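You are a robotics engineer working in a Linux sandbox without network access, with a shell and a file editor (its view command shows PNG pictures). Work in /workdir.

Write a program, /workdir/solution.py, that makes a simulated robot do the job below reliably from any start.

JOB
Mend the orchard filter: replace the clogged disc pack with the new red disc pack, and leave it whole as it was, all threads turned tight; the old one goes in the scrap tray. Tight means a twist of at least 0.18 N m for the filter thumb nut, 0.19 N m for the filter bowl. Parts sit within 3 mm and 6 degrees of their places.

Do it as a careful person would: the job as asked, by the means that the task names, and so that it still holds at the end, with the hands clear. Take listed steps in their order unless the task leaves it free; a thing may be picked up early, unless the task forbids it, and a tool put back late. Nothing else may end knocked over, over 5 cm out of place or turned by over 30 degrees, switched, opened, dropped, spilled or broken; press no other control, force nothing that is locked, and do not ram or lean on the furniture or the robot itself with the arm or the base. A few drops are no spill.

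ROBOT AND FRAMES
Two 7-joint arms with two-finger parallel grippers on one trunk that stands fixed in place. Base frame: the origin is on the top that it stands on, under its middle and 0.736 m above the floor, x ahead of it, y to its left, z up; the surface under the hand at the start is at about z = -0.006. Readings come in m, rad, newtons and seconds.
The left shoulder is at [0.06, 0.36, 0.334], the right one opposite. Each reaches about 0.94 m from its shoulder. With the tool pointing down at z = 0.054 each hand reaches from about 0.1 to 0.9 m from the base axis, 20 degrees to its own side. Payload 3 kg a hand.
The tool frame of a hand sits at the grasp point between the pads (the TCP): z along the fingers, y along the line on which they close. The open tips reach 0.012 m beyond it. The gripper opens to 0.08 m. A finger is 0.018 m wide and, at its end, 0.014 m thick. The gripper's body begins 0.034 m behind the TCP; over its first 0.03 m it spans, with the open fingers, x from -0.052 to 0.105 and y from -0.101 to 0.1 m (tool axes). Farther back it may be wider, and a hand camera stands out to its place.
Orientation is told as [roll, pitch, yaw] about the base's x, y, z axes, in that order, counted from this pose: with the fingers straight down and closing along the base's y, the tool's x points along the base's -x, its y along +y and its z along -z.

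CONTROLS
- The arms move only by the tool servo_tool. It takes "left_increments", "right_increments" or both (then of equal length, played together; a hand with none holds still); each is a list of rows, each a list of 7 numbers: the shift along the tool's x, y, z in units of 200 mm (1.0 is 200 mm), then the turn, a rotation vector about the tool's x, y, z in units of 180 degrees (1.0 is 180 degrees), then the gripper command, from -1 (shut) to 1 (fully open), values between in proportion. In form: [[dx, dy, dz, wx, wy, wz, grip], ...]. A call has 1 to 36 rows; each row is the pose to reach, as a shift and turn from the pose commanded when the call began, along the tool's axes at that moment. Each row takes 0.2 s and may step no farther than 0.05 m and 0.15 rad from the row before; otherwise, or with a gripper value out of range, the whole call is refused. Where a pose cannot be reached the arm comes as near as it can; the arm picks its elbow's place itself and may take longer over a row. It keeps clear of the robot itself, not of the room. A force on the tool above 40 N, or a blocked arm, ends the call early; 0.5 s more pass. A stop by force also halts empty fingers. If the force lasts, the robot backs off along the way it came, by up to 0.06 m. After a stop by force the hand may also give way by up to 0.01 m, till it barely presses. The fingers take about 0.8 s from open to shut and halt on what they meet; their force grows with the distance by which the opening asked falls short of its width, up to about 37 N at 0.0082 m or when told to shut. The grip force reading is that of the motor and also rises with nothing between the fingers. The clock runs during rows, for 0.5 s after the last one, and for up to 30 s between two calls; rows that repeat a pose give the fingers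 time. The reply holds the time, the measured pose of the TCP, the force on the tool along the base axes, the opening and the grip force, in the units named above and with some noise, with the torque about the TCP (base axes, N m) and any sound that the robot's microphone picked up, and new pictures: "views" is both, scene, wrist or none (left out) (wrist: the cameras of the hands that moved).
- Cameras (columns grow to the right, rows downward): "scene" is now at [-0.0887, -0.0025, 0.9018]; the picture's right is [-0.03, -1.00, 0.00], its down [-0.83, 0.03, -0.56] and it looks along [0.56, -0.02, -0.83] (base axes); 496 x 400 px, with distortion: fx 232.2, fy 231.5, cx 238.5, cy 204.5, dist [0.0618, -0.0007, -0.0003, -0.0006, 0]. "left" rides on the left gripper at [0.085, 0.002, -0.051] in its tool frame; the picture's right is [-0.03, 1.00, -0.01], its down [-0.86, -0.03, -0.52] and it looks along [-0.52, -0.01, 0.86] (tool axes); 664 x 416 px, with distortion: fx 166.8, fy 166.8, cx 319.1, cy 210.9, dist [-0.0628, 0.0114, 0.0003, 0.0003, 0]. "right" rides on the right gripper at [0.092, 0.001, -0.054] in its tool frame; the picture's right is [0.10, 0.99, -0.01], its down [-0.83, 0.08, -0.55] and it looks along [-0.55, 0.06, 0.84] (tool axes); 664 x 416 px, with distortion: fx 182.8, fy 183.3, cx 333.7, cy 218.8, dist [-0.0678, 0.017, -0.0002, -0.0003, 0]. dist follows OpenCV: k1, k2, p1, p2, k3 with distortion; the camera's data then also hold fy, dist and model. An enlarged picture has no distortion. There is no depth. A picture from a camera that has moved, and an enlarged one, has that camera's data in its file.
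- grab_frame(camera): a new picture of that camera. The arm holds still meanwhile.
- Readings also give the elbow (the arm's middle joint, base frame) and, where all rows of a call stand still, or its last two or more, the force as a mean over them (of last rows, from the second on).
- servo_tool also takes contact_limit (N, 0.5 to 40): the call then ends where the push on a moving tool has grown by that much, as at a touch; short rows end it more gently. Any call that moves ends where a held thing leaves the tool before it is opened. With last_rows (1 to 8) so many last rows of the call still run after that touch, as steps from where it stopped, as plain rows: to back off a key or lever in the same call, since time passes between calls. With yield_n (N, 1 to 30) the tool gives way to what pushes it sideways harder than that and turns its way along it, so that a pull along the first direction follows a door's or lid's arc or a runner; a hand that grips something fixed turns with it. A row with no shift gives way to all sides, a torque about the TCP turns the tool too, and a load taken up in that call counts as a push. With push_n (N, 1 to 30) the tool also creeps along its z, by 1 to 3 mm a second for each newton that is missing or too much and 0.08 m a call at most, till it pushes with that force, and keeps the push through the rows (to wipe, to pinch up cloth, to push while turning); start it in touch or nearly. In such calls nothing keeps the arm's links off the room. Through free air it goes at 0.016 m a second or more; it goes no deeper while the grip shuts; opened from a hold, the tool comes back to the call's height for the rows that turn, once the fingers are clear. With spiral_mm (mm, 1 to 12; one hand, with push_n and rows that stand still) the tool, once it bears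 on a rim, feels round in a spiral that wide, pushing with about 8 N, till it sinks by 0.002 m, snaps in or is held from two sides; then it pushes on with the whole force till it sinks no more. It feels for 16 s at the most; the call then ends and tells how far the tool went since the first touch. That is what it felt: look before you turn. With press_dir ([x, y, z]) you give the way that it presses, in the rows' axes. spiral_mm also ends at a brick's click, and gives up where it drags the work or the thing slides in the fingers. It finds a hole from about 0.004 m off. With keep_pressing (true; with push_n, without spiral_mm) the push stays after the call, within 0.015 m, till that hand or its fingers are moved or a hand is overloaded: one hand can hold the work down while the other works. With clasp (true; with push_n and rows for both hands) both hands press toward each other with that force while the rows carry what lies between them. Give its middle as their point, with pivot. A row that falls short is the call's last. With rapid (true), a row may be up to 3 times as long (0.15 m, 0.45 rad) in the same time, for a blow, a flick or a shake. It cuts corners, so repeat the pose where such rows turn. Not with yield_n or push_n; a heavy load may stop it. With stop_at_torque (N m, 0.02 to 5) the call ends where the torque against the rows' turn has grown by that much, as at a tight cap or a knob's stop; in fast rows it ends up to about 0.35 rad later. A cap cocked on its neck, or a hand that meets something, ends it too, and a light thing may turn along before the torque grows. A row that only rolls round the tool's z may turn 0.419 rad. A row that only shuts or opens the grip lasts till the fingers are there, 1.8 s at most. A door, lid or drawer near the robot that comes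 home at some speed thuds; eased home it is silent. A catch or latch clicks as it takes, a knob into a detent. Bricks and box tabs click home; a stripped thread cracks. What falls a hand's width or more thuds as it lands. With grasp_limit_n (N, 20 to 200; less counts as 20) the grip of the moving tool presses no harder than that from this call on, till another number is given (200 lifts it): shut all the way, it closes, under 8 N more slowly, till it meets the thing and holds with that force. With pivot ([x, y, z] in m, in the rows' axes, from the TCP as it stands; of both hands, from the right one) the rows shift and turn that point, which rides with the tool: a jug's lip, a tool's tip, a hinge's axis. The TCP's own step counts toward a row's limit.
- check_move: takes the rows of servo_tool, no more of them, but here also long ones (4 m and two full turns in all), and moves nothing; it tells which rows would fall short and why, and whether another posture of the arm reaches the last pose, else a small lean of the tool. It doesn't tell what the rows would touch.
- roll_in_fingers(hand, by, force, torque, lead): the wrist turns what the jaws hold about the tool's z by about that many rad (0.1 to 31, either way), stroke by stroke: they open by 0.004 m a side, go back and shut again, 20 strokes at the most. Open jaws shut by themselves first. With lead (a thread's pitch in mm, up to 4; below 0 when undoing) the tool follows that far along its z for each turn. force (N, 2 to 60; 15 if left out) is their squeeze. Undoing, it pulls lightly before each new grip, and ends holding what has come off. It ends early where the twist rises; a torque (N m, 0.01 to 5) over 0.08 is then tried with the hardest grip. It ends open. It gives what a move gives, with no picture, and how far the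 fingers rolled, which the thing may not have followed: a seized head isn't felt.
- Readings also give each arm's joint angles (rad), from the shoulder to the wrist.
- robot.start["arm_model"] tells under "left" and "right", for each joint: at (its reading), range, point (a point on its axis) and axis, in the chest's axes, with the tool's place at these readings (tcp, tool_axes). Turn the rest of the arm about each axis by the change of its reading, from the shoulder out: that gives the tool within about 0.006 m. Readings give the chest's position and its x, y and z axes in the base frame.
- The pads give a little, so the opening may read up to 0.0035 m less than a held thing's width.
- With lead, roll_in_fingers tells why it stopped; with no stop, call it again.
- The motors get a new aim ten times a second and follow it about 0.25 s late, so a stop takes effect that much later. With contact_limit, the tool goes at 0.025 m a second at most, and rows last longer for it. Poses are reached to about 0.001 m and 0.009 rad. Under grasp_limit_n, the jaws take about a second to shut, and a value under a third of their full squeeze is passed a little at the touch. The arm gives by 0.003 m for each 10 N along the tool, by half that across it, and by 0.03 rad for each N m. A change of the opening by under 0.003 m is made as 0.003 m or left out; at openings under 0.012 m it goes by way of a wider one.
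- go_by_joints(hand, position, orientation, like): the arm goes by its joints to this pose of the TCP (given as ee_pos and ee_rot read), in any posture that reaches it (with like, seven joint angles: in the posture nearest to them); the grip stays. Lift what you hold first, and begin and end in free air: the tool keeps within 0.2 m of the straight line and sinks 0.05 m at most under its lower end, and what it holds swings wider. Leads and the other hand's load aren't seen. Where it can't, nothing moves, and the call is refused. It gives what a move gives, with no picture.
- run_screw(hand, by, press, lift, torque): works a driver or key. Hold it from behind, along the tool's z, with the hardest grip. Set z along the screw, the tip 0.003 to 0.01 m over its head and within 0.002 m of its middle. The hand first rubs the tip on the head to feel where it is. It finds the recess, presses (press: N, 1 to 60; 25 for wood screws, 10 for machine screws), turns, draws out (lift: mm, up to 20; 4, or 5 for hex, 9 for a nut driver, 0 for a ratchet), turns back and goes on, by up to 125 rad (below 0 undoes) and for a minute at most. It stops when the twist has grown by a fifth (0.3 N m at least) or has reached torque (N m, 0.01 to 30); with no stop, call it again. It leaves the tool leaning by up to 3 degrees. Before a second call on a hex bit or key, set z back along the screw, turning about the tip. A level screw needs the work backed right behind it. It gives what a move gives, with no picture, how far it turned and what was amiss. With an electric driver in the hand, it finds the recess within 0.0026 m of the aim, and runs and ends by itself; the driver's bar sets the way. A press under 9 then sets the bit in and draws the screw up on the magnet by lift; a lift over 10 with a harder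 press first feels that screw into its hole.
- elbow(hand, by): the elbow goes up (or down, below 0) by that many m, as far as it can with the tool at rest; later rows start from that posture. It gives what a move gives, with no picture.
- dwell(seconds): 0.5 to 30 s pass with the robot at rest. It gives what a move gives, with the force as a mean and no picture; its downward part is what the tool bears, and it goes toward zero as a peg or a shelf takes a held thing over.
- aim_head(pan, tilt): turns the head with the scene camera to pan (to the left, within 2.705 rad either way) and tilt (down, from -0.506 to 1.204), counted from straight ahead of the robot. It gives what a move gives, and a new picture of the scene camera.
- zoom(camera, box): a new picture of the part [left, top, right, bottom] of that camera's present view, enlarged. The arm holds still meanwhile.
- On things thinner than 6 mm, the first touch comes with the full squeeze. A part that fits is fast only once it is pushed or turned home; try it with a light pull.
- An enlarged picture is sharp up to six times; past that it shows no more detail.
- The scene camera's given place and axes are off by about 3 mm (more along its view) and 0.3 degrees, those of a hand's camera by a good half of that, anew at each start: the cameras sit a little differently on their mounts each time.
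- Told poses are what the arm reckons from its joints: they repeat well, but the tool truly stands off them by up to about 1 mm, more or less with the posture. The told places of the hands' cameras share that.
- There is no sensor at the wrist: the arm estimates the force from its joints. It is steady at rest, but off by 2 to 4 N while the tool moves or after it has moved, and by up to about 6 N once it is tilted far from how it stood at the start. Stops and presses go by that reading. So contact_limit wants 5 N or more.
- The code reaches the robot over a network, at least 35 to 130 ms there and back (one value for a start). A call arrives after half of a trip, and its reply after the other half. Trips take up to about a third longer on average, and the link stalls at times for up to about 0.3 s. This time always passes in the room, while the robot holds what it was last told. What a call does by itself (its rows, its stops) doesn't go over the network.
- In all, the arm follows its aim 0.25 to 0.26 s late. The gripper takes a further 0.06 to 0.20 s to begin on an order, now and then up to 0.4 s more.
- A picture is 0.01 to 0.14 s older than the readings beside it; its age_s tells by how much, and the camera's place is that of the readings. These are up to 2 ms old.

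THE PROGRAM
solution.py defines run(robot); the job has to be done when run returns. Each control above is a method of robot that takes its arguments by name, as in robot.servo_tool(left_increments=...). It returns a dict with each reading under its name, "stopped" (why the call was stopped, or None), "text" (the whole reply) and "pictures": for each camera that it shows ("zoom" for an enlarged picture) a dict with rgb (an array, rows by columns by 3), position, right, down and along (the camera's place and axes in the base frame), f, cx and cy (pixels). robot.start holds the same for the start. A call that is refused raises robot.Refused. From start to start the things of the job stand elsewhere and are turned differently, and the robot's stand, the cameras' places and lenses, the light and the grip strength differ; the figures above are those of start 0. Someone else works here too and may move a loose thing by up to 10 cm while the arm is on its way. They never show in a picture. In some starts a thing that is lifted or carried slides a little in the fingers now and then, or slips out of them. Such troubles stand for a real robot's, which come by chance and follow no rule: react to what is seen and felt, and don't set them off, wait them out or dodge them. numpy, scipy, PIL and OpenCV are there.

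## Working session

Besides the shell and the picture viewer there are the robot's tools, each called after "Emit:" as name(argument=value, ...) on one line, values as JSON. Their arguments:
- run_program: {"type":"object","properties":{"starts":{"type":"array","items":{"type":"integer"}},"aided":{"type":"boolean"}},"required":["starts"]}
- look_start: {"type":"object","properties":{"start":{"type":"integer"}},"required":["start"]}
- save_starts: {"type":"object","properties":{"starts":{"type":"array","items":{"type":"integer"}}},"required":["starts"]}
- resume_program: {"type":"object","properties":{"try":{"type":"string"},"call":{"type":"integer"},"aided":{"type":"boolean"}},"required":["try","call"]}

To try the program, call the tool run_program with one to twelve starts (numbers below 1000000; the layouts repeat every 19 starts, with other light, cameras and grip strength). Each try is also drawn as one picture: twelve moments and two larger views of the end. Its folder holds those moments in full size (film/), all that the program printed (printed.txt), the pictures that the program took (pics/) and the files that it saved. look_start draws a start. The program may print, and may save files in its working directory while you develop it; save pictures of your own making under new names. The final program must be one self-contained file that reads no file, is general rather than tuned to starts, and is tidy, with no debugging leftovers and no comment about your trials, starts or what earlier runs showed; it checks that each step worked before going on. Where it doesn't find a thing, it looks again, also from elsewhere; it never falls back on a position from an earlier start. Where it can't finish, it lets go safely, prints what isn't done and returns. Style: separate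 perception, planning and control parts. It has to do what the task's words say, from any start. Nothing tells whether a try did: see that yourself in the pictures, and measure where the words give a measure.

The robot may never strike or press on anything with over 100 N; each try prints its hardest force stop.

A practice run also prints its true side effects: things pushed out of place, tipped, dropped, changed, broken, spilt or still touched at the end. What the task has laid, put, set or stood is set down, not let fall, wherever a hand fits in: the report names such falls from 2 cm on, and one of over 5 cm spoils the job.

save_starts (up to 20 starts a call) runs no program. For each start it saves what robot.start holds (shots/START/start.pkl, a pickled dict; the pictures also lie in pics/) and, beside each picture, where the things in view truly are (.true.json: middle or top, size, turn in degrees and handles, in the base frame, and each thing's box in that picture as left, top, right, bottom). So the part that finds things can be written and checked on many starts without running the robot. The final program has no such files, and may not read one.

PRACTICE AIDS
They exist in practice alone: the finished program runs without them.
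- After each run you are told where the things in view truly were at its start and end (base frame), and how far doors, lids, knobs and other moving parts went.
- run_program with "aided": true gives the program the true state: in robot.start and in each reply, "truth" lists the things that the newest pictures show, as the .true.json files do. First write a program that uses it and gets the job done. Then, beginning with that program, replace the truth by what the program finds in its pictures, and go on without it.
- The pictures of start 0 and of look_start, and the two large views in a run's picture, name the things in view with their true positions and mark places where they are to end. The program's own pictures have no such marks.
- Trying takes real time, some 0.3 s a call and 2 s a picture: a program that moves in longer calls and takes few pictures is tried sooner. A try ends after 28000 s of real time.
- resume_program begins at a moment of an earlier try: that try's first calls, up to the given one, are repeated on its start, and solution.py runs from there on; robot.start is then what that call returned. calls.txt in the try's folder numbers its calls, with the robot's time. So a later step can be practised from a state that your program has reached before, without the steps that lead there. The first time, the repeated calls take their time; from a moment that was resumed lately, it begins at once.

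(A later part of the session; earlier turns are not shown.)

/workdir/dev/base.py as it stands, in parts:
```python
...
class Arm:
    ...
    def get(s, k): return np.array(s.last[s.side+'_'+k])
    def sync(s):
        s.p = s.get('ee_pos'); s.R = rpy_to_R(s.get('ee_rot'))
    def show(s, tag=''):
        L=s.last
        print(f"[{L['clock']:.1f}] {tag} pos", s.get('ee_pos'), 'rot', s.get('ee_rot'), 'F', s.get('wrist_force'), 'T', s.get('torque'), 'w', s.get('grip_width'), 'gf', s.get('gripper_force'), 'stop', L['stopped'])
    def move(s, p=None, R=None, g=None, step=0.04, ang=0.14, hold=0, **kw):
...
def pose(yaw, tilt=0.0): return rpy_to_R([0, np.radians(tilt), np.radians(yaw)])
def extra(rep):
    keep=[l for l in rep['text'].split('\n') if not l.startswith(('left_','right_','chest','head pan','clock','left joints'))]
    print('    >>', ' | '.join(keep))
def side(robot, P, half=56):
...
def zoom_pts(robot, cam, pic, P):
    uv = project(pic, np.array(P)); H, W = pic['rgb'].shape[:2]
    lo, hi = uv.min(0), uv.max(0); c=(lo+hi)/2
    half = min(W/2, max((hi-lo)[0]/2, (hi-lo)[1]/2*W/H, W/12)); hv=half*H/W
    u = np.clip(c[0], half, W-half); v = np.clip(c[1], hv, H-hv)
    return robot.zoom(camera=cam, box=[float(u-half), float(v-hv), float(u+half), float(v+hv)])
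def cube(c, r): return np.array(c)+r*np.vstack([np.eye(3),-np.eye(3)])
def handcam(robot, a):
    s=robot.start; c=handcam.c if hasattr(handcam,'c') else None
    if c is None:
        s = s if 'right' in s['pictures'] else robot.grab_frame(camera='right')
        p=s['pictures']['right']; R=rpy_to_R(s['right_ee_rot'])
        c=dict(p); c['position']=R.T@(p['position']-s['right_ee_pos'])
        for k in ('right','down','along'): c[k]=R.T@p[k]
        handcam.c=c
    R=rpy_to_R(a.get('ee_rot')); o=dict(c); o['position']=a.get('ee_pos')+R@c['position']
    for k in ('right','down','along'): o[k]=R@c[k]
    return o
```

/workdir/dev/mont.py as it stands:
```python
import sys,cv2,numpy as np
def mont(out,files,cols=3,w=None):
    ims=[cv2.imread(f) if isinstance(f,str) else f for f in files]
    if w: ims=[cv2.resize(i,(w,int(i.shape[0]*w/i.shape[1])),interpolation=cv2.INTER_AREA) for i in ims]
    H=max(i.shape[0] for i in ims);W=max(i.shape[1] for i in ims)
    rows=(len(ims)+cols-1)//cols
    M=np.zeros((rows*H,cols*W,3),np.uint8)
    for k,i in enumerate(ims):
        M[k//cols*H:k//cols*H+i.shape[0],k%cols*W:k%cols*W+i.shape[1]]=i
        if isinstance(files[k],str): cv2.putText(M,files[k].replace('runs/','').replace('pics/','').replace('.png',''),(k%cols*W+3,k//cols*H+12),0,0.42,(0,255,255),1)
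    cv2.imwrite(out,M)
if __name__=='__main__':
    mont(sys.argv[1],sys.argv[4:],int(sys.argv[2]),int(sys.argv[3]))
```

```bash
cd /workdir; grep wall runs/0*/printed.txt; ls runs/007*
```

```text
runs/006_start0/printed.txt:wall 153.52613639831543
runs/007_start1/printed.txt:wall 1799047488.252969 1799047512.9875815
runs/007_start12/printed.txt:wall 1799047521.1426866 1799047542.6516268
runs/007_start15/printed.txt:wall 1799047505.5100722 1799047528.4526815
runs/007_start16/printed.txt:wall 1799047487.2904415 1799047513.1636355
runs/007_start2/printed.txt:wall 1799047490.4721663 1799047515.6571443
runs/007_start3/printed.txt:wall 1799047521.3883662 1799047543.688885
runs/007_start4/printed.txt:wall 1799047504.2325082 1799047527.755136
runs/007_start6/printed.txt:wall 1799047506.6626003 1799047529.5825286
runs/007_start8/printed.txt:wall 1799047507.8157651 1799047530.1586607
runs/007_start9/printed.txt:wall 1799047488.346455 1799047511.457198
runs/007_start1:
calls.txt
film
film.png
log.pkl
pics
printed.txt
solution.py

runs/007_start12:
calls.txt
film
film.png
log.pkl
pics
printed.txt
solution.py

runs/007_start15:
calls.txt
film
film.png
log.pkl
pics
printed.txt
solution.py

runs/007_start16:
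calls.txt
film
film.png
log.pkl
pics
printed.txt
solution.py

runs/007_start2:
calls.txt
film
film.png
log.pkl
pics
printed.txt
solution.py

runs/007_start3:
calls.txt
film
film.png
log.pkl
pics
printed.txt
solution.py

runs/007_start4:
calls.txt
film
film.png
log.pkl
pics
printed.txt
solution.py

runs/007_start6:
calls.txt
film
film.png
log.pkl
pics
printed.txt
solution.py

runs/007_start8:
calls.txt
film
film.png
log.pkl
pics
printed.txt
solution.py

runs/007_start9:
calls.txt
film
film.png
log.pkl
pics
printed.txt
solution.py
```

```bash
cd /workdir && tail -1 runs/006_start0/calls.txt && cat >> dev/base.py <<'EOF'
def settle(a, target, tol=0.00025, n=5):
    for k in range(n):
        e = np.array(target) - a.get('ee_pos'); e[2]=0
        print('   settle', np.round(e*1000,1)[:2])
        if np.linalg.norm(e) < tol: break
        a.move(a.p+e)
EOF
cat dev/base.py - > solution.py <<'EOF'
def run(robot):
    C=np.array([0.4830,-0.0976,-0.006]); Z=np.array([0,0,1.])
    a = Arm(robot, 'right'); a.g=0.6
    R=pose(-60,42)
    side.names=['clogged disc pack']
    a.move(C+Z*0.21,R,g=0.6)
    a.move(C+Z*0.087,step=0.005,contact_limit=8,hold=1); a.show('at')
    a.move(g=-1); side(robot,C+Z*0.14,90)
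    a.move(C+Z*0.20,step=0.005,contact_limit=12); a.show('lift')
    zoom_pts(robot,'right',handcam(robot,a),cube(a.p,0.035))
    a.move([0.43,0.04,0.2],pose(0,42)); a.move([0.43,0.04,0.0],contact_limit=6); a.show('down'); a.move(g=0.6); a.move(a.p+Z*0.2)
    for name,P,top in [('red disc pack',[0.483,-0.333,0.024],0.090),('yellow disc pack',[0.425,-0.412,0.016],0.112),('blue disc pack',[0.419,-0.269,0.016],0.134),('filter collar',[0.629,-0.19,0.013],0.153)]:
        side.names=[name]
        P=np.array(P)-Z*0.003
        a.move([P[0],P[1],0.22],pose(60 if name[0] in 'ry' else 0,42),g=0.6); a.move(P,contact_limit=8); a.show('at '+name)
        a.move(g=-1); a.move(a.p+Z*0.2); a.move(C+Z*0.21,R); a.move(C+Z*0.182,step=0.01)
        settle(a,C)
        zoom_pts(robot,'right',handcam(robot,a),cube(a.p,0.035))
        a.move([a.p[0],a.p[1],C[2]+top-0.01],step=0.004,contact_limit=6); a.show('inserted')
        side(robot,C+Z*0.14,90)
        a.move(g=0.6); a.move([a.p[0],a.p[1],0.21],step=0.02)
    side.names=['filter thumb nut']
    P=np.array([0.63,-0.029,0.0087])
    a.move([P[0],P[1],0.22],pose(0)); a.move(P+Z*0.03); a.move(P,contact_limit=8); a.move(g=-1); a.show('nut'); a.move(a.p+Z*0.2)
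    a.move(C+Z*0.21,pose(90)); a.move(C+Z*0.18,pose(170)); settle(a,C); print(a.get('joint angles'))
    zoom_pts(robot,'right',handcam(robot,a),cube(a.p-Z*0.01,0.035)); side(robot,C+Z*0.15)
EOF
```

```text
97 355.4 s servo_tool
```

Emit:
resume_program(try="006_start0", call=97, aided=true)

```text
start 0: the program ran to its end; ended at 507 s after 80 calls; force stops 1, the hardest at 132 N; side effects: filter nut is still touched; filter clogged was dropped, not set down; clogged disc pack was let fall 10 cm into its place; picture: runs/008_start0/film.png
truly, at the start (base frame, m): filter head middle [0.483, -0.097, 0.073], turned 63.0 degrees; red disc pack middle [0.483, -0.333, 0.013], turned 76.0 degrees; yellow disc pack middle [0.483, -0.097, 0.095], turned 63.0 degrees; blue disc pack middle [0.483, -0.097, 0.117], turned 63.0 degrees; filter collar middle [0.483, -0.097, 0.133], turned 63.0 degrees; filter thumb nut middle [0.483, -0.097, 0.149], turned 52.0 degrees; filter bowl middle [0.483, -0.097, 0.12], turned 63.0 degrees; clogged disc pack middle [0.483, -0.097, 0.073], turned 63.0 degrees; filter scrap top [0.532, 0.11, -0.002], turned 92.0 degrees; filter spares board middle [0.538, -0.293, 0.003], turned 39.0 degrees
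truly, at the end (base frame, m): filter head middle [0.483, -0.097, 0.073], turned 63.0 degrees; red disc pack middle [0.482, -0.097, 0.073], turned -58.0 degrees; yellow disc pack middle [0.482, -0.098, 0.095], turned 1.0 degrees; blue disc pack middle [0.482, -0.098, 0.117], turned 62.0 degrees; filter collar middle [0.483, -0.097, 0.133], turned 64.0 degrees; filter thumb nut middle [0.482, -0.097, 0.168], turned 98.0 degrees; filter bowl middle [0.531, -0.481, 0.064], turned -72.0 degrees; clogged disc pack middle [0.446, 0.026, 0.005], turned 125.0 degrees; filter scrap top [0.532, 0.11, -0.002], turned 92.0 degrees; scrap tray middle [0.532, 0.11, 0.009], turned 92.0 degrees; filter spares board middle [0.538, -0.293, 0.003], turned 39.0 degrees; orchard filter leaflet middle [0.222, 0.004, 0.127], turned 97.0 degrees
-2.9  1.3] T [ 0.2  -0.02 -0.47] w 0.0406 gf 36.7 stop stopped in row 7 (right hand): the force on the tool changed by as much as was asked; the commanded pose now lies on the row's line, as far along as the tool got
    truth [('red disc pack', [0.484, -0.1, 0.148], -45.0, 0)]
[420.1] at yellow disc pack pos [ 0.4257 -0.4127  0.0129] rot [0.003 0.731 1.051] F [-0.3 -2.9  1.7] T [ 0.33 -0.25 -0.07] w 0.0636 gf 0.0 stop None
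   settle [-0.7  0. ]
   settle [0.4 0.1]
   settle [-0.8  0.3]
   settle [0.3 0. ]
   settle [0.3 0. ]
[436.7] inserted pos [ 0.4837 -0.0972  0.1027] rot [-0.003  0.737 -1.051] F [-1.2 -2.9 -0.1] T [ 0.27  0.04 -0.39] w 0.0411 gf 36.8 stop stopped in row 20 (right hand): the force on the tool changed by as much as was asked; the commanded pose now lies on the row's line, as far along as the tool got
    truth [('yellow disc pack', [0.484, -0.097, 0.095], 4.0, 0)]
[450.8] at blue disc pack pos [ 0.4196 -0.2699  0.0195] rot [0.002 0.73  0.002] F [ 0.8 -3.9  0.9] T [ 0.33  0.16 -0.37] w 0.0641 gf 0.0 stop stopped in row 6 (right hand): the force on the tool changed by as much as was asked; the commanded pose now lies on the row's line, as far along as the tool got
   settle [ 1.1 -1.2]
   settle [-0.5  0.5]
   settle [-0.4  0.4]
   settle [ 0.6 -0.8]
   settle [-0.5  0.4]
[464.4] inserted pos [ 0.4824 -0.098   0.1313] rot [-0.003  0.728 -1.051] F [-0.5 -2.1 -0.3] T [ 0.13 -0.09 -0.22] w 0.041 gf 37.3 stop stopped in row 13 (right hand): the force on the tool changed by as much as was asked; the commanded pose now lies on the row's line, as far along as the tool got
    truth [('blue disc pack', [0.482, -0.098, 0.118], 62.0, 0)]
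[478.2] at filter collar pos [ 0.6298 -0.1889  0.01  ] rot [0.    0.731 0.   ] F [-0.5 -3.   3.2] T [-0.03 -0.13 -0.31] w 0.0641 gf 0.1 stop None
   settle [-0.2  0. ]
[489.1] inserted pos [ 0.4832 -0.0973  0.1436] rot [ 0.003  0.739 -1.04 ] F [-0.8 -3.9  2.5] T [ 0.07 -0.18 -0.45] w 0.041 gf 37.2 stop stopped in row 10 (right hand): the force on the tool changed by as much as was asked; the commanded pose now lies on the row's line, as far along as the tool got
    truth [('filter collar', [0.483, -0.097, 0.133], 64.0, 0)]
[498.5] nut pos [ 0.6304 -0.0304  0.0088] rot [-0.005  0.     0.001] F [-2.5 -3.5  2.3] T [ 0.44 -0.36 -0.18] w 0.0281 gf 36.9 stop None
   settle [ 0.3 -0.2]
   settle [0.2 0. ]
[-0.714  0.347  1.253  2.377 -0.518  0.721 -2.039]
    truth [('filter thumb nut', [0.482, -0.097, 0.168], 98.0, 0)]
```

```bash
cd /workdir; head -14 runs/008_start0/printed.txt | cut -c1-200; tail -1 runs/008_start0/calls.txt; P=runs/008_start0/pics; Z=($(ls $P/*zoom.png)); python3 dev/mont.py my/a.png 3 500 ${Z[0]} ${Z[1]} ${Z[2]} ${Z[3]} ${Z[6]} ${Z[8]} runs/008_start0/film/0[123]*
```

```text
[363.4] at pos [ 0.4826 -0.0983  0.0798] rot [-0.004  0.735 -1.051] F [ 0.3 -2.9  1.8] T [ 0.03  0.07 -0.22] w 0.0643 gf 0.1 stop None
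    truth [('clogged disc pack', [0.482, -0.098, 0.073], 63.0, 0)]
[370.3] lift pos [ 0.4831 -0.0983  0.193 ] rot [-0.004  0.735 -1.052] F [ 0.1 -2.8 -1. ] T [ 0.23  0.02 -0.29] w 0.0411 gf 37.3 stop None
[377.0] down pos [0.4307 0.0394 0.1119] rot [0.005 0.73  0.01 ] F [ 0.  -1.1  1.6] T [ 0.08 -0.06 -0.06] w 0.0411 gf 36.8 stop stopped in row 3 (right hand): the force on the tool changed by as much a
[392.1] at red disc pack pos [ 0.4793 -0.3341  0.0228] rot [-0.002  0.744  1.037] F [-0.2 -2.5 -0.5] T [ 0.12 -0.08 -0.08] w 0.0643 gf 0.1 stop None
   settle [ 1.2 -0.2]
   settle [-0.5  0.5]
   settle [-0.4  0.5]
   settle [ 0.9 -0.9]
   settle [-0.2  0.4]
[405.3] inserted pos [ 0.4822 -0.0972  0.1571] rot [-0.01   0.729 -1.063] F [-0.4 -2.9  1.3] T [ 0.2  -0.02 -0.47] w 0.0406 gf 36.7 stop stopped in row 7 (right hand): the force on the tool changed by
    truth [('red disc pack', [0.484, -0.1, 0.148], -45.0, 0)]
[420.1] at yellow disc pack pos [ 0.4257 -0.4127  0.0129] rot [0.003 0.731 1.051] F [-0.3 -2.9  1.7] T [ 0.33 -0.25 -0.07] w 0.0636 gf 0.0 stop None
   settle [-0.7  0. ]
177 506.6 s zoom
```

View /workdir/my/a.png

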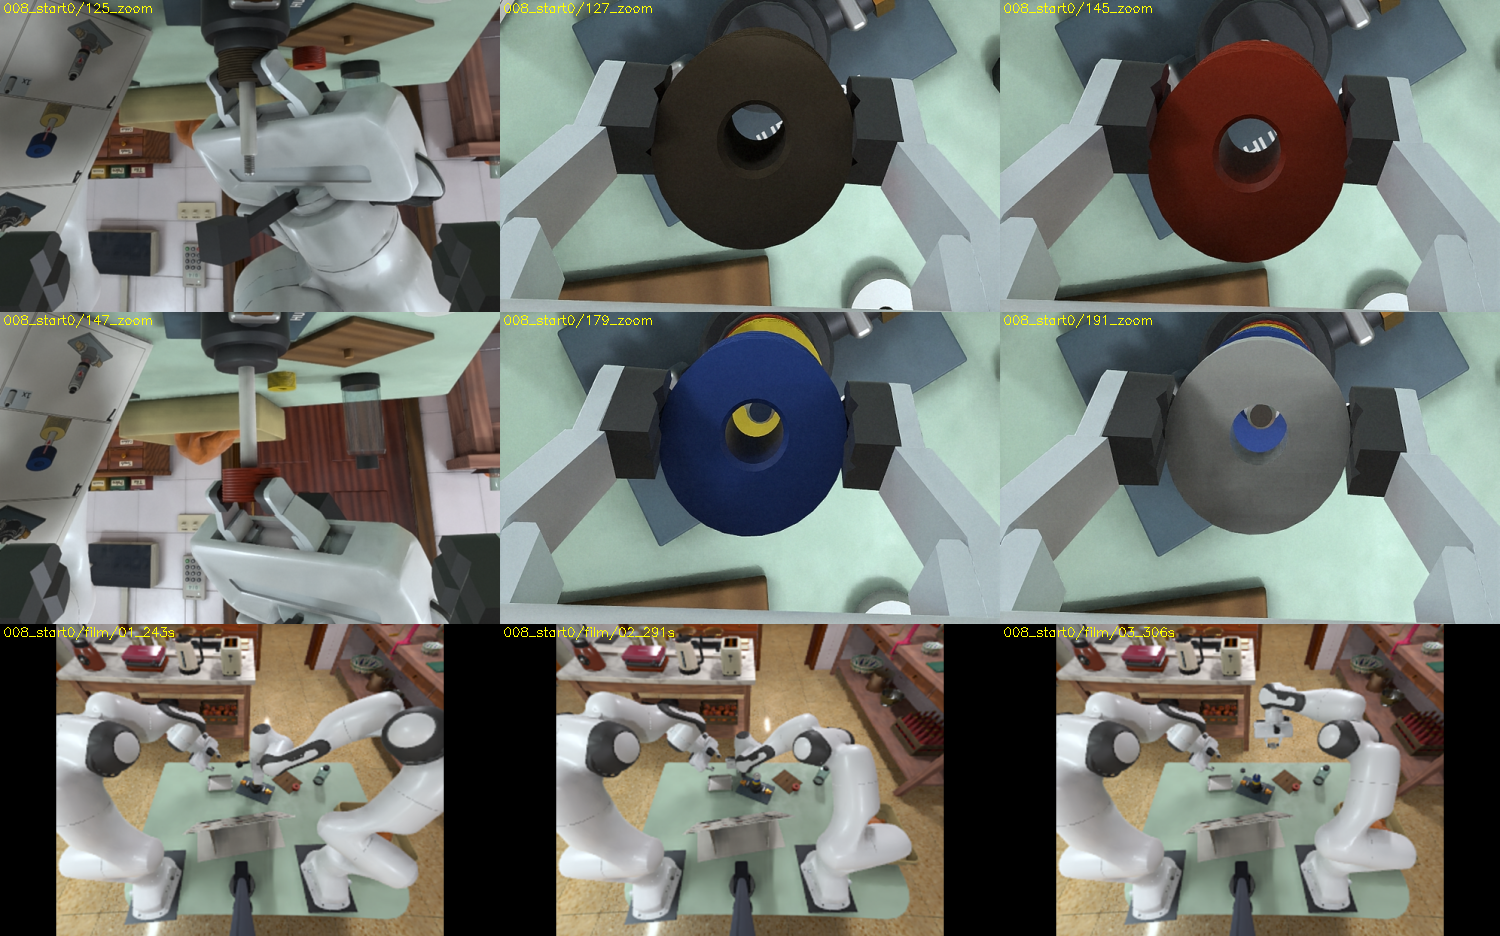

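```bash
cd /workdir && cat >> dev/base.py <<'EOF'
def roll(a, ang, dz=0.0, step=0.40, **kw):
    n=int(np.ceil(abs(ang)/step))
    rows=[[0,0,dz*k/n/0.2,0,0,ang*k/n/np.pi,a.g] for k in range(1,n+1)]
    a.last=a.r.servo_tool(right_increments=rows,**kw)
    if a.last['stopped']: a.sync()
    else:
        a.p=a.p+a.R[:,2]*dz; a.R=a.R@Rot.from_rotvec([0,0,ang]).as_matrix()
    a.show(f'roll {ang:.1f} j7 {a.get("joint angles")[6]}')
EOF
cat dev/base.py - > solution.py <<'EOF'
def run(robot):
    C=np.array([0.4830,-0.0976,-0.006]); Z=np.array([0,0,1.])
    a = Arm(robot, 'right'); a.g=-1
    side.names=['filter thumb nut']
    roll(a,-1.2)
    a.move(a.p-Z*0.02,step=0.001,contact_limit=6); a.show('down'); side(robot,C+Z*0.15)
    t=time.time()
    for k in range(3):
        try: roll(a,5.0,0.0012,stop_at_torque=0.3)
        except robot.Refused as e:
            print('refused',e); roll(a,5.0,stop_at_torque=0.3)
        side(robot,C+Z*0.15)
        a.move(g=0.0); roll(a,-5.0); a.move(g=-1); a.show('shut')
    print('wall',time.time()-t)
EOF
```

```text
(no output)
```

Emit:
resume_program(try="008_start0", call=177, aided=true)

```text
start 0: the program ran to its end; ended at 537 s after 19 calls; force stops 0; side effects: filter nut is still touched; filter clogged was dropped, not set down; clogged disc pack was let fall 10 cm into its place; picture: runs/009_start0/film.png
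truly, at the start (base frame, m): filter head middle [0.483, -0.097, 0.073], turned 63.0 degrees; red disc pack middle [0.483, -0.333, 0.013], turned 76.0 degrees; yellow disc pack middle [0.483, -0.097, 0.095], turned 63.0 degrees; blue disc pack middle [0.483, -0.097, 0.117], turned 63.0 degrees; filter collar middle [0.483, -0.097, 0.133], turned 63.0 degrees; filter thumb nut middle [0.483, -0.097, 0.149], turned 52.0 degrees; filter bowl middle [0.483, -0.097, 0.12], turned 63.0 degrees; clogged disc pack middle [0.483, -0.097, 0.073], turned 63.0 degrees; filter scrap top [0.532, 0.11, -0.002], turned 92.0 degrees; filter spares board middle [0.538, -0.293, 0.003], turned 39.0 degrees
truly, at the end (base frame, m): filter head middle [0.483, -0.098, 0.073], turned 63.0 degrees; red disc pack middle [0.482, -0.097, 0.073], turned -58.0 degrees; yellow disc pack middle [0.482, -0.098, 0.095], turned 1.0 degrees; blue disc pack middle [0.482, -0.098, 0.117], turned 62.0 degrees; filter collar middle [0.483, -0.097, 0.133], turned 63.0 degrees; filter thumb nut middle [0.483, -0.098, 0.151], turned 26.0 degrees; filter bowl middle [0.531, -0.481, 0.064], turned -72.0 degrees; clogged disc pack middle [0.446, 0.026, 0.005], turned 125.0 degrees; filter scrap top [0.532, 0.11, -0.002], turned 92.0 degrees; scrap tray middle [0.532, 0.11, 0.009], turned 92.0 degrees; filter spares board middle [0.538, -0.293, 0.003], turned 39.0 degrees; orchard filter leaflet middle [0.222, 0.004, 0.127], turned 97.0 degrees
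[507.9] roll -1.2 j7 -3.053 pos [ 0.4832 -0.0977  0.1741] rot [-2.000e-03 -3.000e-03 -2.117e+00] F [ 0.6 -2.1  1.9] T [ 0.13 -0.06 -0.2 ] w 0.0281 gf 36.1 stop None
[511.6] down pos [ 0.4833 -0.0972  0.1597] rot [-2.00e-03 -2.00e-03 -2.12e+00] F [ 0.5 -0.5  3.5] T [ 0.1  -0.05 -0.12] w 0.0281 gf 36.7 stop stopped in row 16 (right hand): the force on the tool changed by as much as was asked; the commanded pose now lies on the row's line, as far along as the tool got
    truth [('filter thumb nut', [0.483, -0.098, 0.154], 166.0, 0)]
[514.9] roll 5.0 j7 1.497 pos [ 0.4828 -0.0972  0.1589] rot [-0.001 -0.003 -0.829] F [-1.2 -1.4  0.4] T [ 0.03 -0.23 -0.27] w 0.0281 gf 37.7 stop None
    truth [('filter thumb nut', [0.483, -0.098, 0.153], -119.0, 0)]
[519.1] roll -5.0 j7 -3.037 pos [ 0.4828 -0.0977  0.1586] rot [ 3.000e-03 -2.000e-03 -2.112e+00] F [-3.  -3.7  0.8] T [ 0.38 -0.49 -0.15] w 0.0401 gf 0.0 stop None
[520.2] shut pos [ 0.4833 -0.0973  0.1587] rot [ 4.000e-03 -2.000e-03 -2.121e+00] F [-1.6 -3.4  1. ] T [ 0.3  -0.26 -0.19] w 0.0281 gf 37.3 stop None
[523.4] roll 5.0 j7 1.504 pos [ 0.4827 -0.0973  0.1581] rot [-0.006 -0.002 -0.838] F [-0.9 -3.1  4.9] T [ 0.28 -0.02 -0.34] w 0.0281 gf 37.1 stop None
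    truth [('filter thumb nut', [0.483, -0.098, 0.152], -47.0, 0)]
[527.6] roll -5.0 j7 -3.047 pos [ 0.483  -0.0981  0.1575] rot [ 0.    -0.004 -2.11 ] F [-0.5 -1.6  2.3] T [ 0.11 -0.18 -0.1 ] w 0.0401 gf 0.0 stop None
[528.7] shut pos [ 0.483  -0.0981  0.1575] rot [-2.000e-03 -3.000e-03 -2.114e+00] F [-1.7 -1.1  2.6] T [ 0.18 -0.23 -0.16] w 0.0281 gf 37.2 stop None
[531.9] roll 5.0 j7 1.515 pos [ 0.4834 -0.0977  0.1571] rot [-0.003  0.    -0.841] F [ 0.7 -1.4  3.4] T [ 0.18  0.08 -0.24] w 0.0281 gf 37.2 stop None
    truth [('filter thumb nut', [0.483, -0.098, 0.151], 26.0, 0)]
[536.1] roll -5.0 j7 -3.051 pos [ 0.4832 -0.0981  0.1562] rot [ 0.003 -0.003 -2.11 ] F [-0.7 -2.7  0.8] T [ 0.14 -0.12 -0.16] w 0.0401 gf 0.1 stop None
[537.3] shut pos [ 0.483  -0.098   0.1562] rot [ 0.004 -0.003 -2.121] F [-0.7 -2.7  0.7] T [ 0.26 -0.22 -0.23] w 0.0282 gf 36.5 stop None
wall 76.63568997383118
```

```bash
cd /workdir; head -8 runs/009_start0/printed.txt | cut -c1-300; tail -1 runs/009_start0/calls.txt
```

```text
[507.9] roll -1.2 j7 -3.053 pos [ 0.4832 -0.0977  0.1741] rot [-2.000e-03 -3.000e-03 -2.117e+00] F [ 0.6 -2.1  1.9] T [ 0.13 -0.06 -0.2 ] w 0.0281 gf 36.1 stop None
[511.6] down pos [ 0.4833 -0.0972  0.1597] rot [-2.00e-03 -2.00e-03 -2.12e+00] F [ 0.5 -0.5  3.5] T [ 0.1  -0.05 -0.12] w 0.0281 gf 36.7 stop stopped in row 16 (right hand): the force on the tool changed by as much as was asked; the commanded pose now lies on the row's line, as far along as the tool
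    truth [('filter thumb nut', [0.483, -0.098, 0.154], 166.0, 0)]
[514.9] roll 5.0 j7 1.497 pos [ 0.4828 -0.0972  0.1589] rot [-0.001 -0.003 -0.829] F [-1.2 -1.4  0.4] T [ 0.03 -0.23 -0.27] w 0.0281 gf 37.7 stop None
    truth [('filter thumb nut', [0.483, -0.098, 0.153], -119.0, 0)]
[519.1] roll -5.0 j7 -3.037 pos [ 0.4828 -0.0977  0.1586] rot [ 3.000e-03 -2.000e-03 -2.112e+00] F [-3.  -3.7  0.8] T [ 0.38 -0.49 -0.15] w 0.0401 gf 0.0 stop None
[520.2] shut pos [ 0.4833 -0.0973  0.1587] rot [ 4.000e-03 -2.000e-03 -2.121e+00] F [-1.6 -3.4  1. ] T [ 0.3  -0.26 -0.19] w 0.0281 gf 37.3 stop None
[523.4] roll 5.0 j7 1.504 pos [ 0.4827 -0.0973  0.1581] rot [-0.006 -0.002 -0.838] F [-0.9 -3.1  4.9] T [ 0.28 -0.02 -0.34] w 0.0281 gf 37.1 stop None
196 537.3 s servo_tool
```

```bash
cd /workdir && cat dev/base.py - > solution.py <<'EOF'
def run(robot):
    C=np.array([0.4830,-0.0976,-0.006]); Z=np.array([0,0,1.])
    a = Arm(robot, 'right'); a.g=-1
    side.names=['filter thumb nut']
    for k in range(4):
        roll(a,5.0,0.0012,stop_at_torque=0.3)
        a.move(g=0.0); roll(a,-5.0); a.move(g=-1)
    side(robot,C+Z*0.15)
    roll(a,5.0,0.0012,stop_at_torque=0.15); extra(a.last)
    side(robot,C+Z*0.15)
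    a.last=robot.dwell(seconds=1); a.show('dwell')
    a.move(g=0.0,hold=2); a.show('open'); roll(a,-2.0); a.move(g=-1)
    for k in range(3):
        roll(a,0.6,step=0.03,stop_at_torque=0.3); extra(a.last); side(robot,C+Z*0.15)
        a.move(g=0.0,hold=2); a.show('open'); a.move(g=-1)
    a.last=robot.roll_in_fingers(hand='right',by=1.0,force=25,torque=0.3,lead=1.5); a.sync(); a.show('rif'); extra(a.last); side(robot,C+Z*0.15)
    a.g=0.4
    a.move(a.p+Z*0.05); roll(a,-(a.get('joint angles')[6]+0.8)); a.move([0.531,-0.481,0.22],pose(0))
    a.move([0.531,-0.481,0.16],hold=2)
    zoom_pts(robot,'right',handcam(robot,a),cube([0.531,-0.481,0.07],0.09))
    a.move([0.531,-0.481,0.130],contact_limit=8); a.move(g=-1); a.show('bowl')
    a.move(a.p+Z*0.19); a.move(C+Z*0.32,pose(90)); roll(a,-(a.get('joint angles')[6]+3.0))
    zoom_pts(robot,'right',handcam(robot,a),cube(a.p-Z*0.06,0.09))
    side.names=['filter bowl']
    a.move([a.p[0],a.p[1],0.18],step=0.004,contact_limit=6); a.show('down'); side(robot,C+Z*0.06)
    for k in range(5):
        roll(a,5.0,0.0024,stop_at_torque=0.15); side(robot,C+Z*0.06)
        if a.last['stopped']: break
        a.move(g=0.1); roll(a,-5.0); a.move(g=-1)
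    a.move(g=0.1); roll(a,-0.5); a.move(g=-1)
    for k in range(14):
        roll(a,0.06,step=0.03); extra(a.last) if 'sound' in a.last['text'] else None
        if k%3==1: side(robot,C+Z*0.06)
EOF
```

```text
(no output)
```

Emit:
resume_program(try="009_start0", call=196, aided=true)

```text
start 0: the program crashed; ended at 625 s after 43 calls; force stops 0; side effects: filter clogged was dropped, not set down; clogged disc pack was let fall 10 cm into its place; picture: runs/010_start0/film.png
truly, at the start (base frame, m): filter head middle [0.483, -0.097, 0.073], turned 63.0 degrees; red disc pack middle [0.483, -0.333, 0.013], turned 76.0 degrees; yellow disc pack middle [0.483, -0.097, 0.095], turned 63.0 degrees; blue disc pack middle [0.483, -0.097, 0.117], turned 63.0 degrees; filter collar middle [0.483, -0.097, 0.133], turned 63.0 degrees; filter thumb nut middle [0.483, -0.097, 0.149], turned 52.0 degrees; filter bowl middle [0.483, -0.097, 0.12], turned 63.0 degrees; clogged disc pack middle [0.483, -0.097, 0.073], turned 63.0 degrees; filter scrap top [0.532, 0.11, -0.002], turned 92.0 degrees; filter spares board middle [0.538, -0.293, 0.003], turned 39.0 degrees
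truly, at the end (base frame, m): filter head middle [0.483, -0.098, 0.073], turned 63.0 degrees; red disc pack middle [0.482, -0.097, 0.073], turned -58.0 degrees; yellow disc pack middle [0.482, -0.098, 0.095], turned 1.0 degrees; blue disc pack middle [0.482, -0.098, 0.117], turned 62.0 degrees; filter collar middle [0.482, -0.097, 0.133], turned 64.0 degrees; filter thumb nut middle [0.483, -0.098, 0.146], turned 158.0 degrees; filter bowl middle [0.531, -0.481, 0.064], turned -72.0 degrees; clogged disc pack middle [0.446, 0.026, 0.005], turned 125.0 degrees; filter scrap top [0.532, 0.11, -0.002], turned 92.0 degrees; scrap tray middle [0.532, 0.11, 0.009], turned 92.0 degrees; filter spares board middle [0.538, -0.293, 0.003], turned 39.0 degrees; orchard filter leaflet middle [0.222, 0.004, 0.127], turned 97.0 degrees; orange t-shirt middle [0.201, -0.621, 0.03], its own corners (two of the hem, then the upper outer ends) [[0.271, -0.623, 0.002], [0.213, -0.622, 0.002], [0.174, -0.524, 0.001], [0.254, -0.712, 0.001]], the middle of its top edge [0.097, -0.603, 0.002], 22% lying open; small wash basket middle [0.208, -0.626, 0.027], turned 86.0 degrees
515] rot [ 0.002 -0.002 -1.826] F [ 7.7 -0.8  1.6] T [ 0.48  0.02 -0.09] w 0.0281 gf 37.1 stop None
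    >> right joints allow a turn about the tool's z of: [5.76, -0.524] | stops so far: 1, the hardest at 132 N
    truth [('filter thumb nut', [0.483, -0.098, 0.147], -102.0, 0)]
[587.8] open pos [ 0.4831 -0.0966  0.1515] rot [ 0.    -0.002 -1.824] F [-0.1 -1.9  1.7] T [ 0.24 -0.14 -0.1 ] w 0.0401 gf 0.0 stop None
[593.5] roll 0.6 j7 -2.459 pos [ 0.4836 -0.097   0.1514] rot [ 0.004  0.003 -2.422] F [4.5 0.6 1.8] T [ 0.1  -0.55 -0.18] w 0.0281 gf 37.0 stop None
    >> right joints allow a turn about the tool's z of: [4.538, -1.047] | stops so far: 1, the hardest at 132 N
    truth [('filter thumb nut', [0.483, -0.098, 0.146], -137.0, 0)]
[595.8] open pos [ 0.4836 -0.097   0.1514] rot [ 2.000e-03  3.000e-03 -2.422e+00] F [-0.3 -3.4  1. ] T [ 0.3  -0.2  -0.08] w 0.0401 gf 0.1 stop None
[601.5] roll 0.6 j7 -1.859 pos [ 0.4839 -0.0979  0.1512] rot [ 0.004  0.005 -3.025] F [ 4.1 -3.7  2.6] T [ 0.11 -0.15 -0.09] w 0.0281 gf 37.0 stop None
    >> right joints allow a turn about the tool's z of: [4.014, -1.745] | stops so far: 1, the hardest at 132 N
    truth [('filter thumb nut', [0.483, -0.098, 0.146], -172.0, 0)]
[603.8] open pos [ 0.4839 -0.0979  0.1511] rot [ 0.004  0.004 -3.025] F [-0.9 -2.7  1.6] T [ 0.23 -0.16 -0.29] w 0.0401 gf 0.1 stop None
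[617.2] rif pos [ 0.4838 -0.0981  0.1505] rot [0.004 0.011 2.775] F [-0.8 -3.7  0.9] T [ 0.26 -0.2  -0.11] w 0.0444 gf 0.0 stop the twist at the wrist rose to the torque asked for
    >> stops so far: 1, the hardest at 132 N | fingers rolled: 0.349 | strokes: 2 | stopped: the twist at the wrist rose to the torque asked for
    truth [('filter thumb nut', [0.483, -0.098, 0.146], 158.0, 0)]
[619.4] roll 0.6 j7 -0.812 pos [ 0.4838 -0.0979  0.2004] rot [0.003 0.012 2.173] F [-1.  -3.2  0.3] T [ 0.31 -0.19 -0.07] w 0.0563 gf 0.0 stop None
Traceback (most recent call last):
  File "solution.py", line 114, in run
    zoom_pts(robot,'right',handcam(robot,a),cube([0.531,-0.481,0.07],0.09))
                           ~~~~~~~^^^^^^^^^
  File "solution.py", line 74, in handcam
    p=s['pictures']['right']; R=rpy_to_R(s['right_ee_rot'])
                                         ~^^^^^^^^^^^^^^^^
KeyError: 'right_ee_rot'
```

```bash
cd /workdir; sed -e 's/pos \[[^]]* \([0-9.]*\) *\] rot \[[^]]* \([-0-9.e+]*\) *\]/z \1 yaw \2/' -e 's/right joints allow[^|]*|//' -e 's/; the commanded pose.*//' runs/010_start0/printed.txt | cut -c1-200 | head -50
```

```text
[542.9] roll 5.0 j7 1.501 z 0.1556 yaw -0.836 F [-3.  -1.5  4.4] T [ 0.15 -0.32 -0.1 ] w 0.0281 gf 36.1 stop None
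[547.0] roll -5.0 j7 -3.051 z 0.1556 yaw -2.108 F [-0.9 -0.7  1.9] T [ 0.07 -0.15 -0.08] w 0.0401 gf 0.2 stop None
[551.4] roll 5.0 j7 1.497 z 0.1549 yaw -0.838 F [-0.6 -3.6  5.5] T [ 0.3  -0.18 -0.13] w 0.0281 gf 36.9 stop None
[555.5] roll -5.0 j7 -3.054 z 0.1535 yaw -2.114 F [-1.5 -2.7  2.6] T [ 0.26 -0.35 -0.06] w 0.0401 gf 0.0 stop None
[559.6] roll 5.0 j7 1.51 z 0.1527 yaw -0.834 F [-1.9 -1.6  3.1] T [ 0.19 -0.22 -0.25] w 0.0281 gf 36.8 stop None
[563.8] roll -5.0 j7 -3.053 z 0.1522 yaw  F [ 0.6 -2.9  2.2] T [ 0.36 -0.01 -0.19] w 0.0401 gf 0.0 stop None
[567.9] roll 5.0 j7 1.501 z 0.1515 yaw -0.836 F [-1.3 -0.3  1.8] T [ 0.3  -0.23 -0.18] w 0.0281 gf 36.9 stop None
[572.0] roll -5.0 j7 -3.047 z 0.1519 yaw -2.112 F [-0.7 -1.8  1. ] T [ 0.24 -0.33 -0.23] w 0.0401 gf 0.2 stop None
    truth [('filter thumb nut', [0.483, -0.098, 0.147], -46.0, 0)]
[574.1] roll 5.0 j7 -2.787 z 0.1518 yaw -2.419e+00 F [-0.1 -0.7  2.3] T [ 0.11 -0.41 -0.1 ] w 0.0281 gf 36.2 stop stopped in row 3 (right hand): the torque grew by the amount asked
    >>  stops so far: 1, the hardest at 132 N | stopped in row 3 (right hand): the torque grew by the amount asked
    truth [('filter thumb nut', [0.483, -0.098, 0.147], -65.0, 0)]
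[575.7] dwell z 0.1518 yaw -2.414e+00 F [-1.1 -4.3  3.5] T [ 0.51 -0.25 -0.26] w 0.0281 gf 37.0 stop None
[577.0] open z 0.1517 yaw -2.414e+00 F [-1.  -3.3  3.1] T [ 0.41 -0.42 -0.21] w 0.0401 gf 0.1 stop None
[580.2] roll -2.0 j7 -3.648 z 0.1518 yaw -1.224 F [-0.5 -4.   1.2] T [ 0.42 -0.11 -0.16] w 0.0401 gf 0.2 stop None
[585.9] roll 0.6 j7 -3.054 z 0.1515 yaw -1.826 F [ 7.7 -0.8  1.6] T [ 0.48  0.02 -0.09] w 0.0281 gf 37.1 stop None
    >>  stops so far: 1, the hardest at 132 N
    truth [('filter thumb nut', [0.483, -0.098, 0.147], -102.0, 0)]
[587.8] open z 0.1515 yaw -1.824 F [-0.1 -1.9  1.7] T [ 0.24 -0.14 -0.1 ] w 0.0401 gf 0.0 stop None
[593.5] roll 0.6 j7 -2.459 z 0.1514 yaw -2.422 F [4.5 0.6 1.8] T [ 0.1  -0.55 -0.18] w 0.0281 gf 37.0 stop None
    >>  stops so far: 1, the hardest at 132 N
    truth [('filter thumb nut', [0.483, -0.098, 0.146], -137.0, 0)]
[595.8] open z 0.1514 yaw -2.422e+00 F [-0.3 -3.4  1. ] T [ 0.3  -0.2  -0.08] w 0.0401 gf 0.1 stop None
[601.5] roll 0.6 j7 -1.859 z 0.1512 yaw -3.025 F [ 4.1 -3.7  2.6] T [ 0.11 -0.15 -0.09] w 0.0281 gf 37.0 stop None
    >>  stops so far: 1, the hardest at 132 N
    truth [('filter thumb nut', [0.483, -0.098, 0.146], -172.0, 0)]
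[603.8] open z 0.1511 yaw -3.025 F [-0.9 -2.7  1.6] T [ 0.23 -0.16 -0.29] w 0.0401 gf 0.1 stop None
[617.2] rif z 0.1505 yaw 2.775 F [-0.8 -3.7  0.9] T [ 0.26 -0.2  -0.11] w 0.0444 gf 0.0 stop the twist at the wrist rose to the torque asked for
    >> stops so far: 1, the hardest at 132 N | fingers rolled: 0.349 | strokes: 2 | stopped: the twist at the wrist rose to the torque asked for
    truth [('filter thumb nut', [0.483, -0.098, 0.146], 158.0, 0)]
[619.4] roll 0.6 j7 -0.812 z 0.2004 yaw 2.173 F [-1.  -3.2  0.3] T [ 0.31 -0.19 -0.07] w 0.0563 gf 0.0 stop None
Traceback (most recent call last):
  File "solution.py", line 114, in run
    zoom_pts(robot,'right',handcam(robot,a),cube([0.531,-0.481,0.07],0.09))
                           ~~~~~~~^^^^^^^^^
  File "solution.py", line 74, in handcam
    p=s['pictures']['right']; R=rpy_to_R(s['right_ee_rot'])
                                         ~^^^^^^^^^^^^^^^^
KeyError: 'right_ee_rot'
```

```bash
cd /workdir && tail -6 runs/010_start0/calls.txt; sed -i "s/s = s if 'right' in s\['pictures'\] else robot.grab_frame(camera='right')/s = s if ('right' in s['pictures'] and 'right_ee_rot' in s) else robot.servo_tool(right_increments=[[0,0,0,0,0,0,a.g]],views='wrist')/" dev/base.py && cat > dev/short.sh <<'EOF'
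sed -e 's/pos \[[^]]* \([0-9.]*\) *\] rot \[[^]]* \([-0-9.e+]*\) *\]/z \1 yaw \2/' -e 's/right joints allow[^|]*|//' -e 's/; the commanded pose.*//' -e 's/stops so far[^|]*//' $1 | cut -c1-170
EOF
cat dev/base.py - > solution.py <<'EOF'
def ramp(robot,a,P,n,d=0.06):
    for k in range(n):
        roll(a,d,step=0.03)
        if 'sound' in a.last['text'] or 'heard' in a.last['text']: extra(a.last)
        if k%3==2: side(robot,P)
def run(robot):
    C=np.array([0.4833,-0.0978,-0.006]); Z=np.array([0,0,1.])
    a = Arm(robot, 'right'); a.g=0.4
    side.names=['filter thumb nut','filter head']
    a.move(C+Z*0.1565,contact_limit=8); a.move(g=-1); a.show('shut'); side(robot,C+Z*0.15)
    ramp(robot,a,C+Z*0.15,9)
    a.move(g=0.4,hold=2);a.show('open')
    a.move(a.p+Z*0.06); a.move([0.531,-0.481,0.22],pose(0))
    a.move([0.531,-0.481,0.16],hold=2)
    zoom_pts(robot,'right',handcam(robot,a),cube([0.531,-0.481,0.07],0.09))
    a.move([0.531,-0.481,0.130],contact_limit=8); a.move(g=-1); a.show('bowl')
    a.move(a.p+Z*0.19); a.move(C+Z*0.32,pose(90)); roll(a,-(a.get('joint angles')[6]+3.0))
    zoom_pts(robot,'right',handcam(robot,a),cube(a.p-Z*0.06,0.09))
    side.names=['filter bowl','filter head']
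    a.move([a.p[0],a.p[1],0.18],step=0.004,contact_limit=6); a.show('down'); side(robot,C+Z*0.06)
    for k in range(5):
        roll(a,5.0,0.0024,stop_at_torque=0.25); side(robot,C+Z*0.06)
        if a.last['stopped']: break
        a.move(g=0.1); roll(a,-5.0); a.move(g=-1)
    roll(a,-0.6,step=0.1); side(robot,C+Z*0.06)
    a.move(g=0.1); roll(a,-(a.get('joint angles')[6]+1.0)); a.move(g=-1)
    ramp(robot,a,C+Z*0.06,18)
EOF
```

```text
234 617.3 s zoom
235 618.4 s servo_tool
236 619.4 s servo_tool
237 623.1 s servo_tool
238 624.5 s servo_tool
239 624.6 s grab_frame
```

Emit:
resume_program(try="010_start0", call=236, aided=true)

```text
start 0: the program ran to its end; ended at 712 s after 76 calls; force stops 0; side effects: filter bowl is still touched; filter clogged was dropped, not set down; clogged disc pack was let fall 10 cm into its place; picture: runs/011_start0/film.png
truly, at the start (base frame, m): filter head middle [0.483, -0.097, 0.073], turned 63.0 degrees; red disc pack middle [0.483, -0.333, 0.013], turned 76.0 degrees; yellow disc pack middle [0.483, -0.097, 0.095], turned 63.0 degrees; blue disc pack middle [0.483, -0.097, 0.117], turned 63.0 degrees; filter collar middle [0.483, -0.097, 0.133], turned 63.0 degrees; filter thumb nut middle [0.483, -0.097, 0.149], turned 52.0 degrees; filter bowl middle [0.483, -0.097, 0.12], turned 63.0 degrees; clogged disc pack middle [0.483, -0.097, 0.073], turned 63.0 degrees; filter scrap top [0.532, 0.11, -0.002], turned 92.0 degrees; filter spares board middle [0.538, -0.293, 0.003], turned 39.0 degrees
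truly, at the end (base frame, m): filter head middle [0.483, -0.098, 0.073], turned 63.0 degrees; red disc pack middle [0.482, -0.097, 0.073], turned -59.0 degrees; yellow disc pack middle [0.482, -0.098, 0.095], turned 0.0 degrees; blue disc pack middle [0.482, -0.098, 0.117], turned 58.0 degrees; filter collar middle [0.483, -0.097, 0.133], turned 59.0 degrees; filter thumb nut middle [0.483, -0.098, 0.146], turned 136.0 degrees; filter bowl middle [0.483, -0.098, 0.12], turned 173.0 degrees; clogged disc pack middle [0.446, 0.026, 0.005], turned 125.0 degrees; filter scrap top [0.532, 0.11, -0.002], turned 92.0 degrees; scrap tray middle [0.532, 0.11, 0.009], turned 92.0 degrees; filter spares board middle [0.538, -0.293, 0.003], turned 39.0 degrees; orchard filter leaflet middle [0.222, 0.004, 0.127], turned 97.0 degrees
5 -0.0975  0.1858] rot [-0.003 -0.002  1.985] F [-1.8  1.3  2.3] T [ 0.12 -0.43 -0.14] w 0.0308 gf 36.8 stop None
    truth [('filter head', [0.483, -0.098, 0.073], 63.0, 0), ('filter bowl', [0.483, -0.098, 0.12], -160.0, 0)]
[700.9] roll 0.1 j7 -0.565 pos [ 0.4826 -0.0975  0.1857] rot [-0.003 -0.002  1.929] F [0.1 1.1 2.1] T [ 0.32 -0.3   0.01] w 0.0308 gf 36.7 stop None
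[701.9] roll 0.1 j7 -0.506 pos [ 0.4826 -0.0975  0.1857] rot [-0.004 -0.002  1.867] F [0.7 2.5 1.1] T [ 0.23 -0.24 -0.03] w 0.0308 gf 37.1 stop None
[702.9] roll 0.1 j7 -0.452 pos [ 0.4826 -0.0974  0.1857] rot [-0.004 -0.002  1.812] F [ 1.2  1.6 -0.2] T [ 0.15 -0.14 -0.01] w 0.0308 gf 36.4 stop None
    truth [('filter head', [0.483, -0.098, 0.073], 63.0, 0), ('filter bowl', [0.483, -0.098, 0.12], -169.0, 0)]
[703.9] roll 0.1 j7 -0.394 pos [ 0.4826 -0.0974  0.1857] rot [-0.003 -0.002  1.756] F [2.7 2.4 0.1] T [0.21 0.03 0.1 ] w 0.0308 gf 36.7 stop None
[705.0] roll 0.1 j7 -0.332 pos [ 0.4826 -0.0974  0.1856] rot [-3.000e-03 -1.000e-03  1.689e+00] F [0.7 0.8 0.5] T [ 0.15 -0.27  0.02] w 0.0308 gf 37.1 stop None
[705.9] roll 0.1 j7 -0.276 pos [ 0.4827 -0.0974  0.1856] rot [-0.004 -0.002  1.632] F [ 0.6 -0.4  1.7] T [ 0.4  -0.02  0.21] w 0.0308 gf 36.6 stop None
    truth [('filter head', [0.483, -0.098, 0.073], 63.0, 0), ('filter bowl', [0.483, -0.098, 0.12], -180.0, 0)]
[707.0] roll 0.1 j7 -0.223 pos [ 0.4827 -0.0974  0.1856] rot [-0.003 -0.002  1.578] F [-0.5 -0.1  1.7] T [ 0.32 -0.17  0.08] w 0.0308 gf 36.6 stop None
[707.9] roll 0.1 j7 -0.162 pos [ 0.4827 -0.0975  0.1856] rot [-0.003 -0.002  1.519] F [1.1 1.  1.7] T [ 0.2  -0.12  0.18] w 0.0308 gf 36.9 stop None
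[708.9] roll 0.1 j7 -0.108 pos [ 0.4827 -0.0977  0.1855] rot [-0.003 -0.002  1.463] F [-2.1 -2.9  2. ] T [ 0.36 -0.45  0.28] w 0.0309 gf 37.0 stop None
    truth [('filter head', [0.483, -0.098, 0.073], 63.0, 0), ('filter bowl', [0.483, -0.098, 0.12], 173.0, 0)]
[709.9] roll 0.1 j7 -0.047 pos [ 0.4827 -0.0974  0.1856] rot [-0.004 -0.002  1.398] F [ 0.1 -0.7  2.4] T [ 0.09 -0.1   0.25] w 0.0309 gf 37.2 stop None
[710.8] roll 0.1 j7 0.012 pos [ 0.4829 -0.0981  0.1855] rot [-0.002 -0.003  1.335] F [-0.9  0.3  1.9] T [ 0.14 -0.25  0.24] w 0.0309 gf 37.1 stop None
[711.8] roll 0.1 j7 0.063 pos [ 0.4828 -0.0981  0.1856] rot [-1.000e-03 -2.000e-03  1.283e+00] F [-0.9 -1.3  2.1] T [-0.04 -0.23  0.32] w 0.0309 gf 36.7 stop None
    truth [('filter head', [0.483, -0.098, 0.073], 63.0, 0), ('filter bowl', [0.483, -0.098, 0.12], 173.0, 0)]
```

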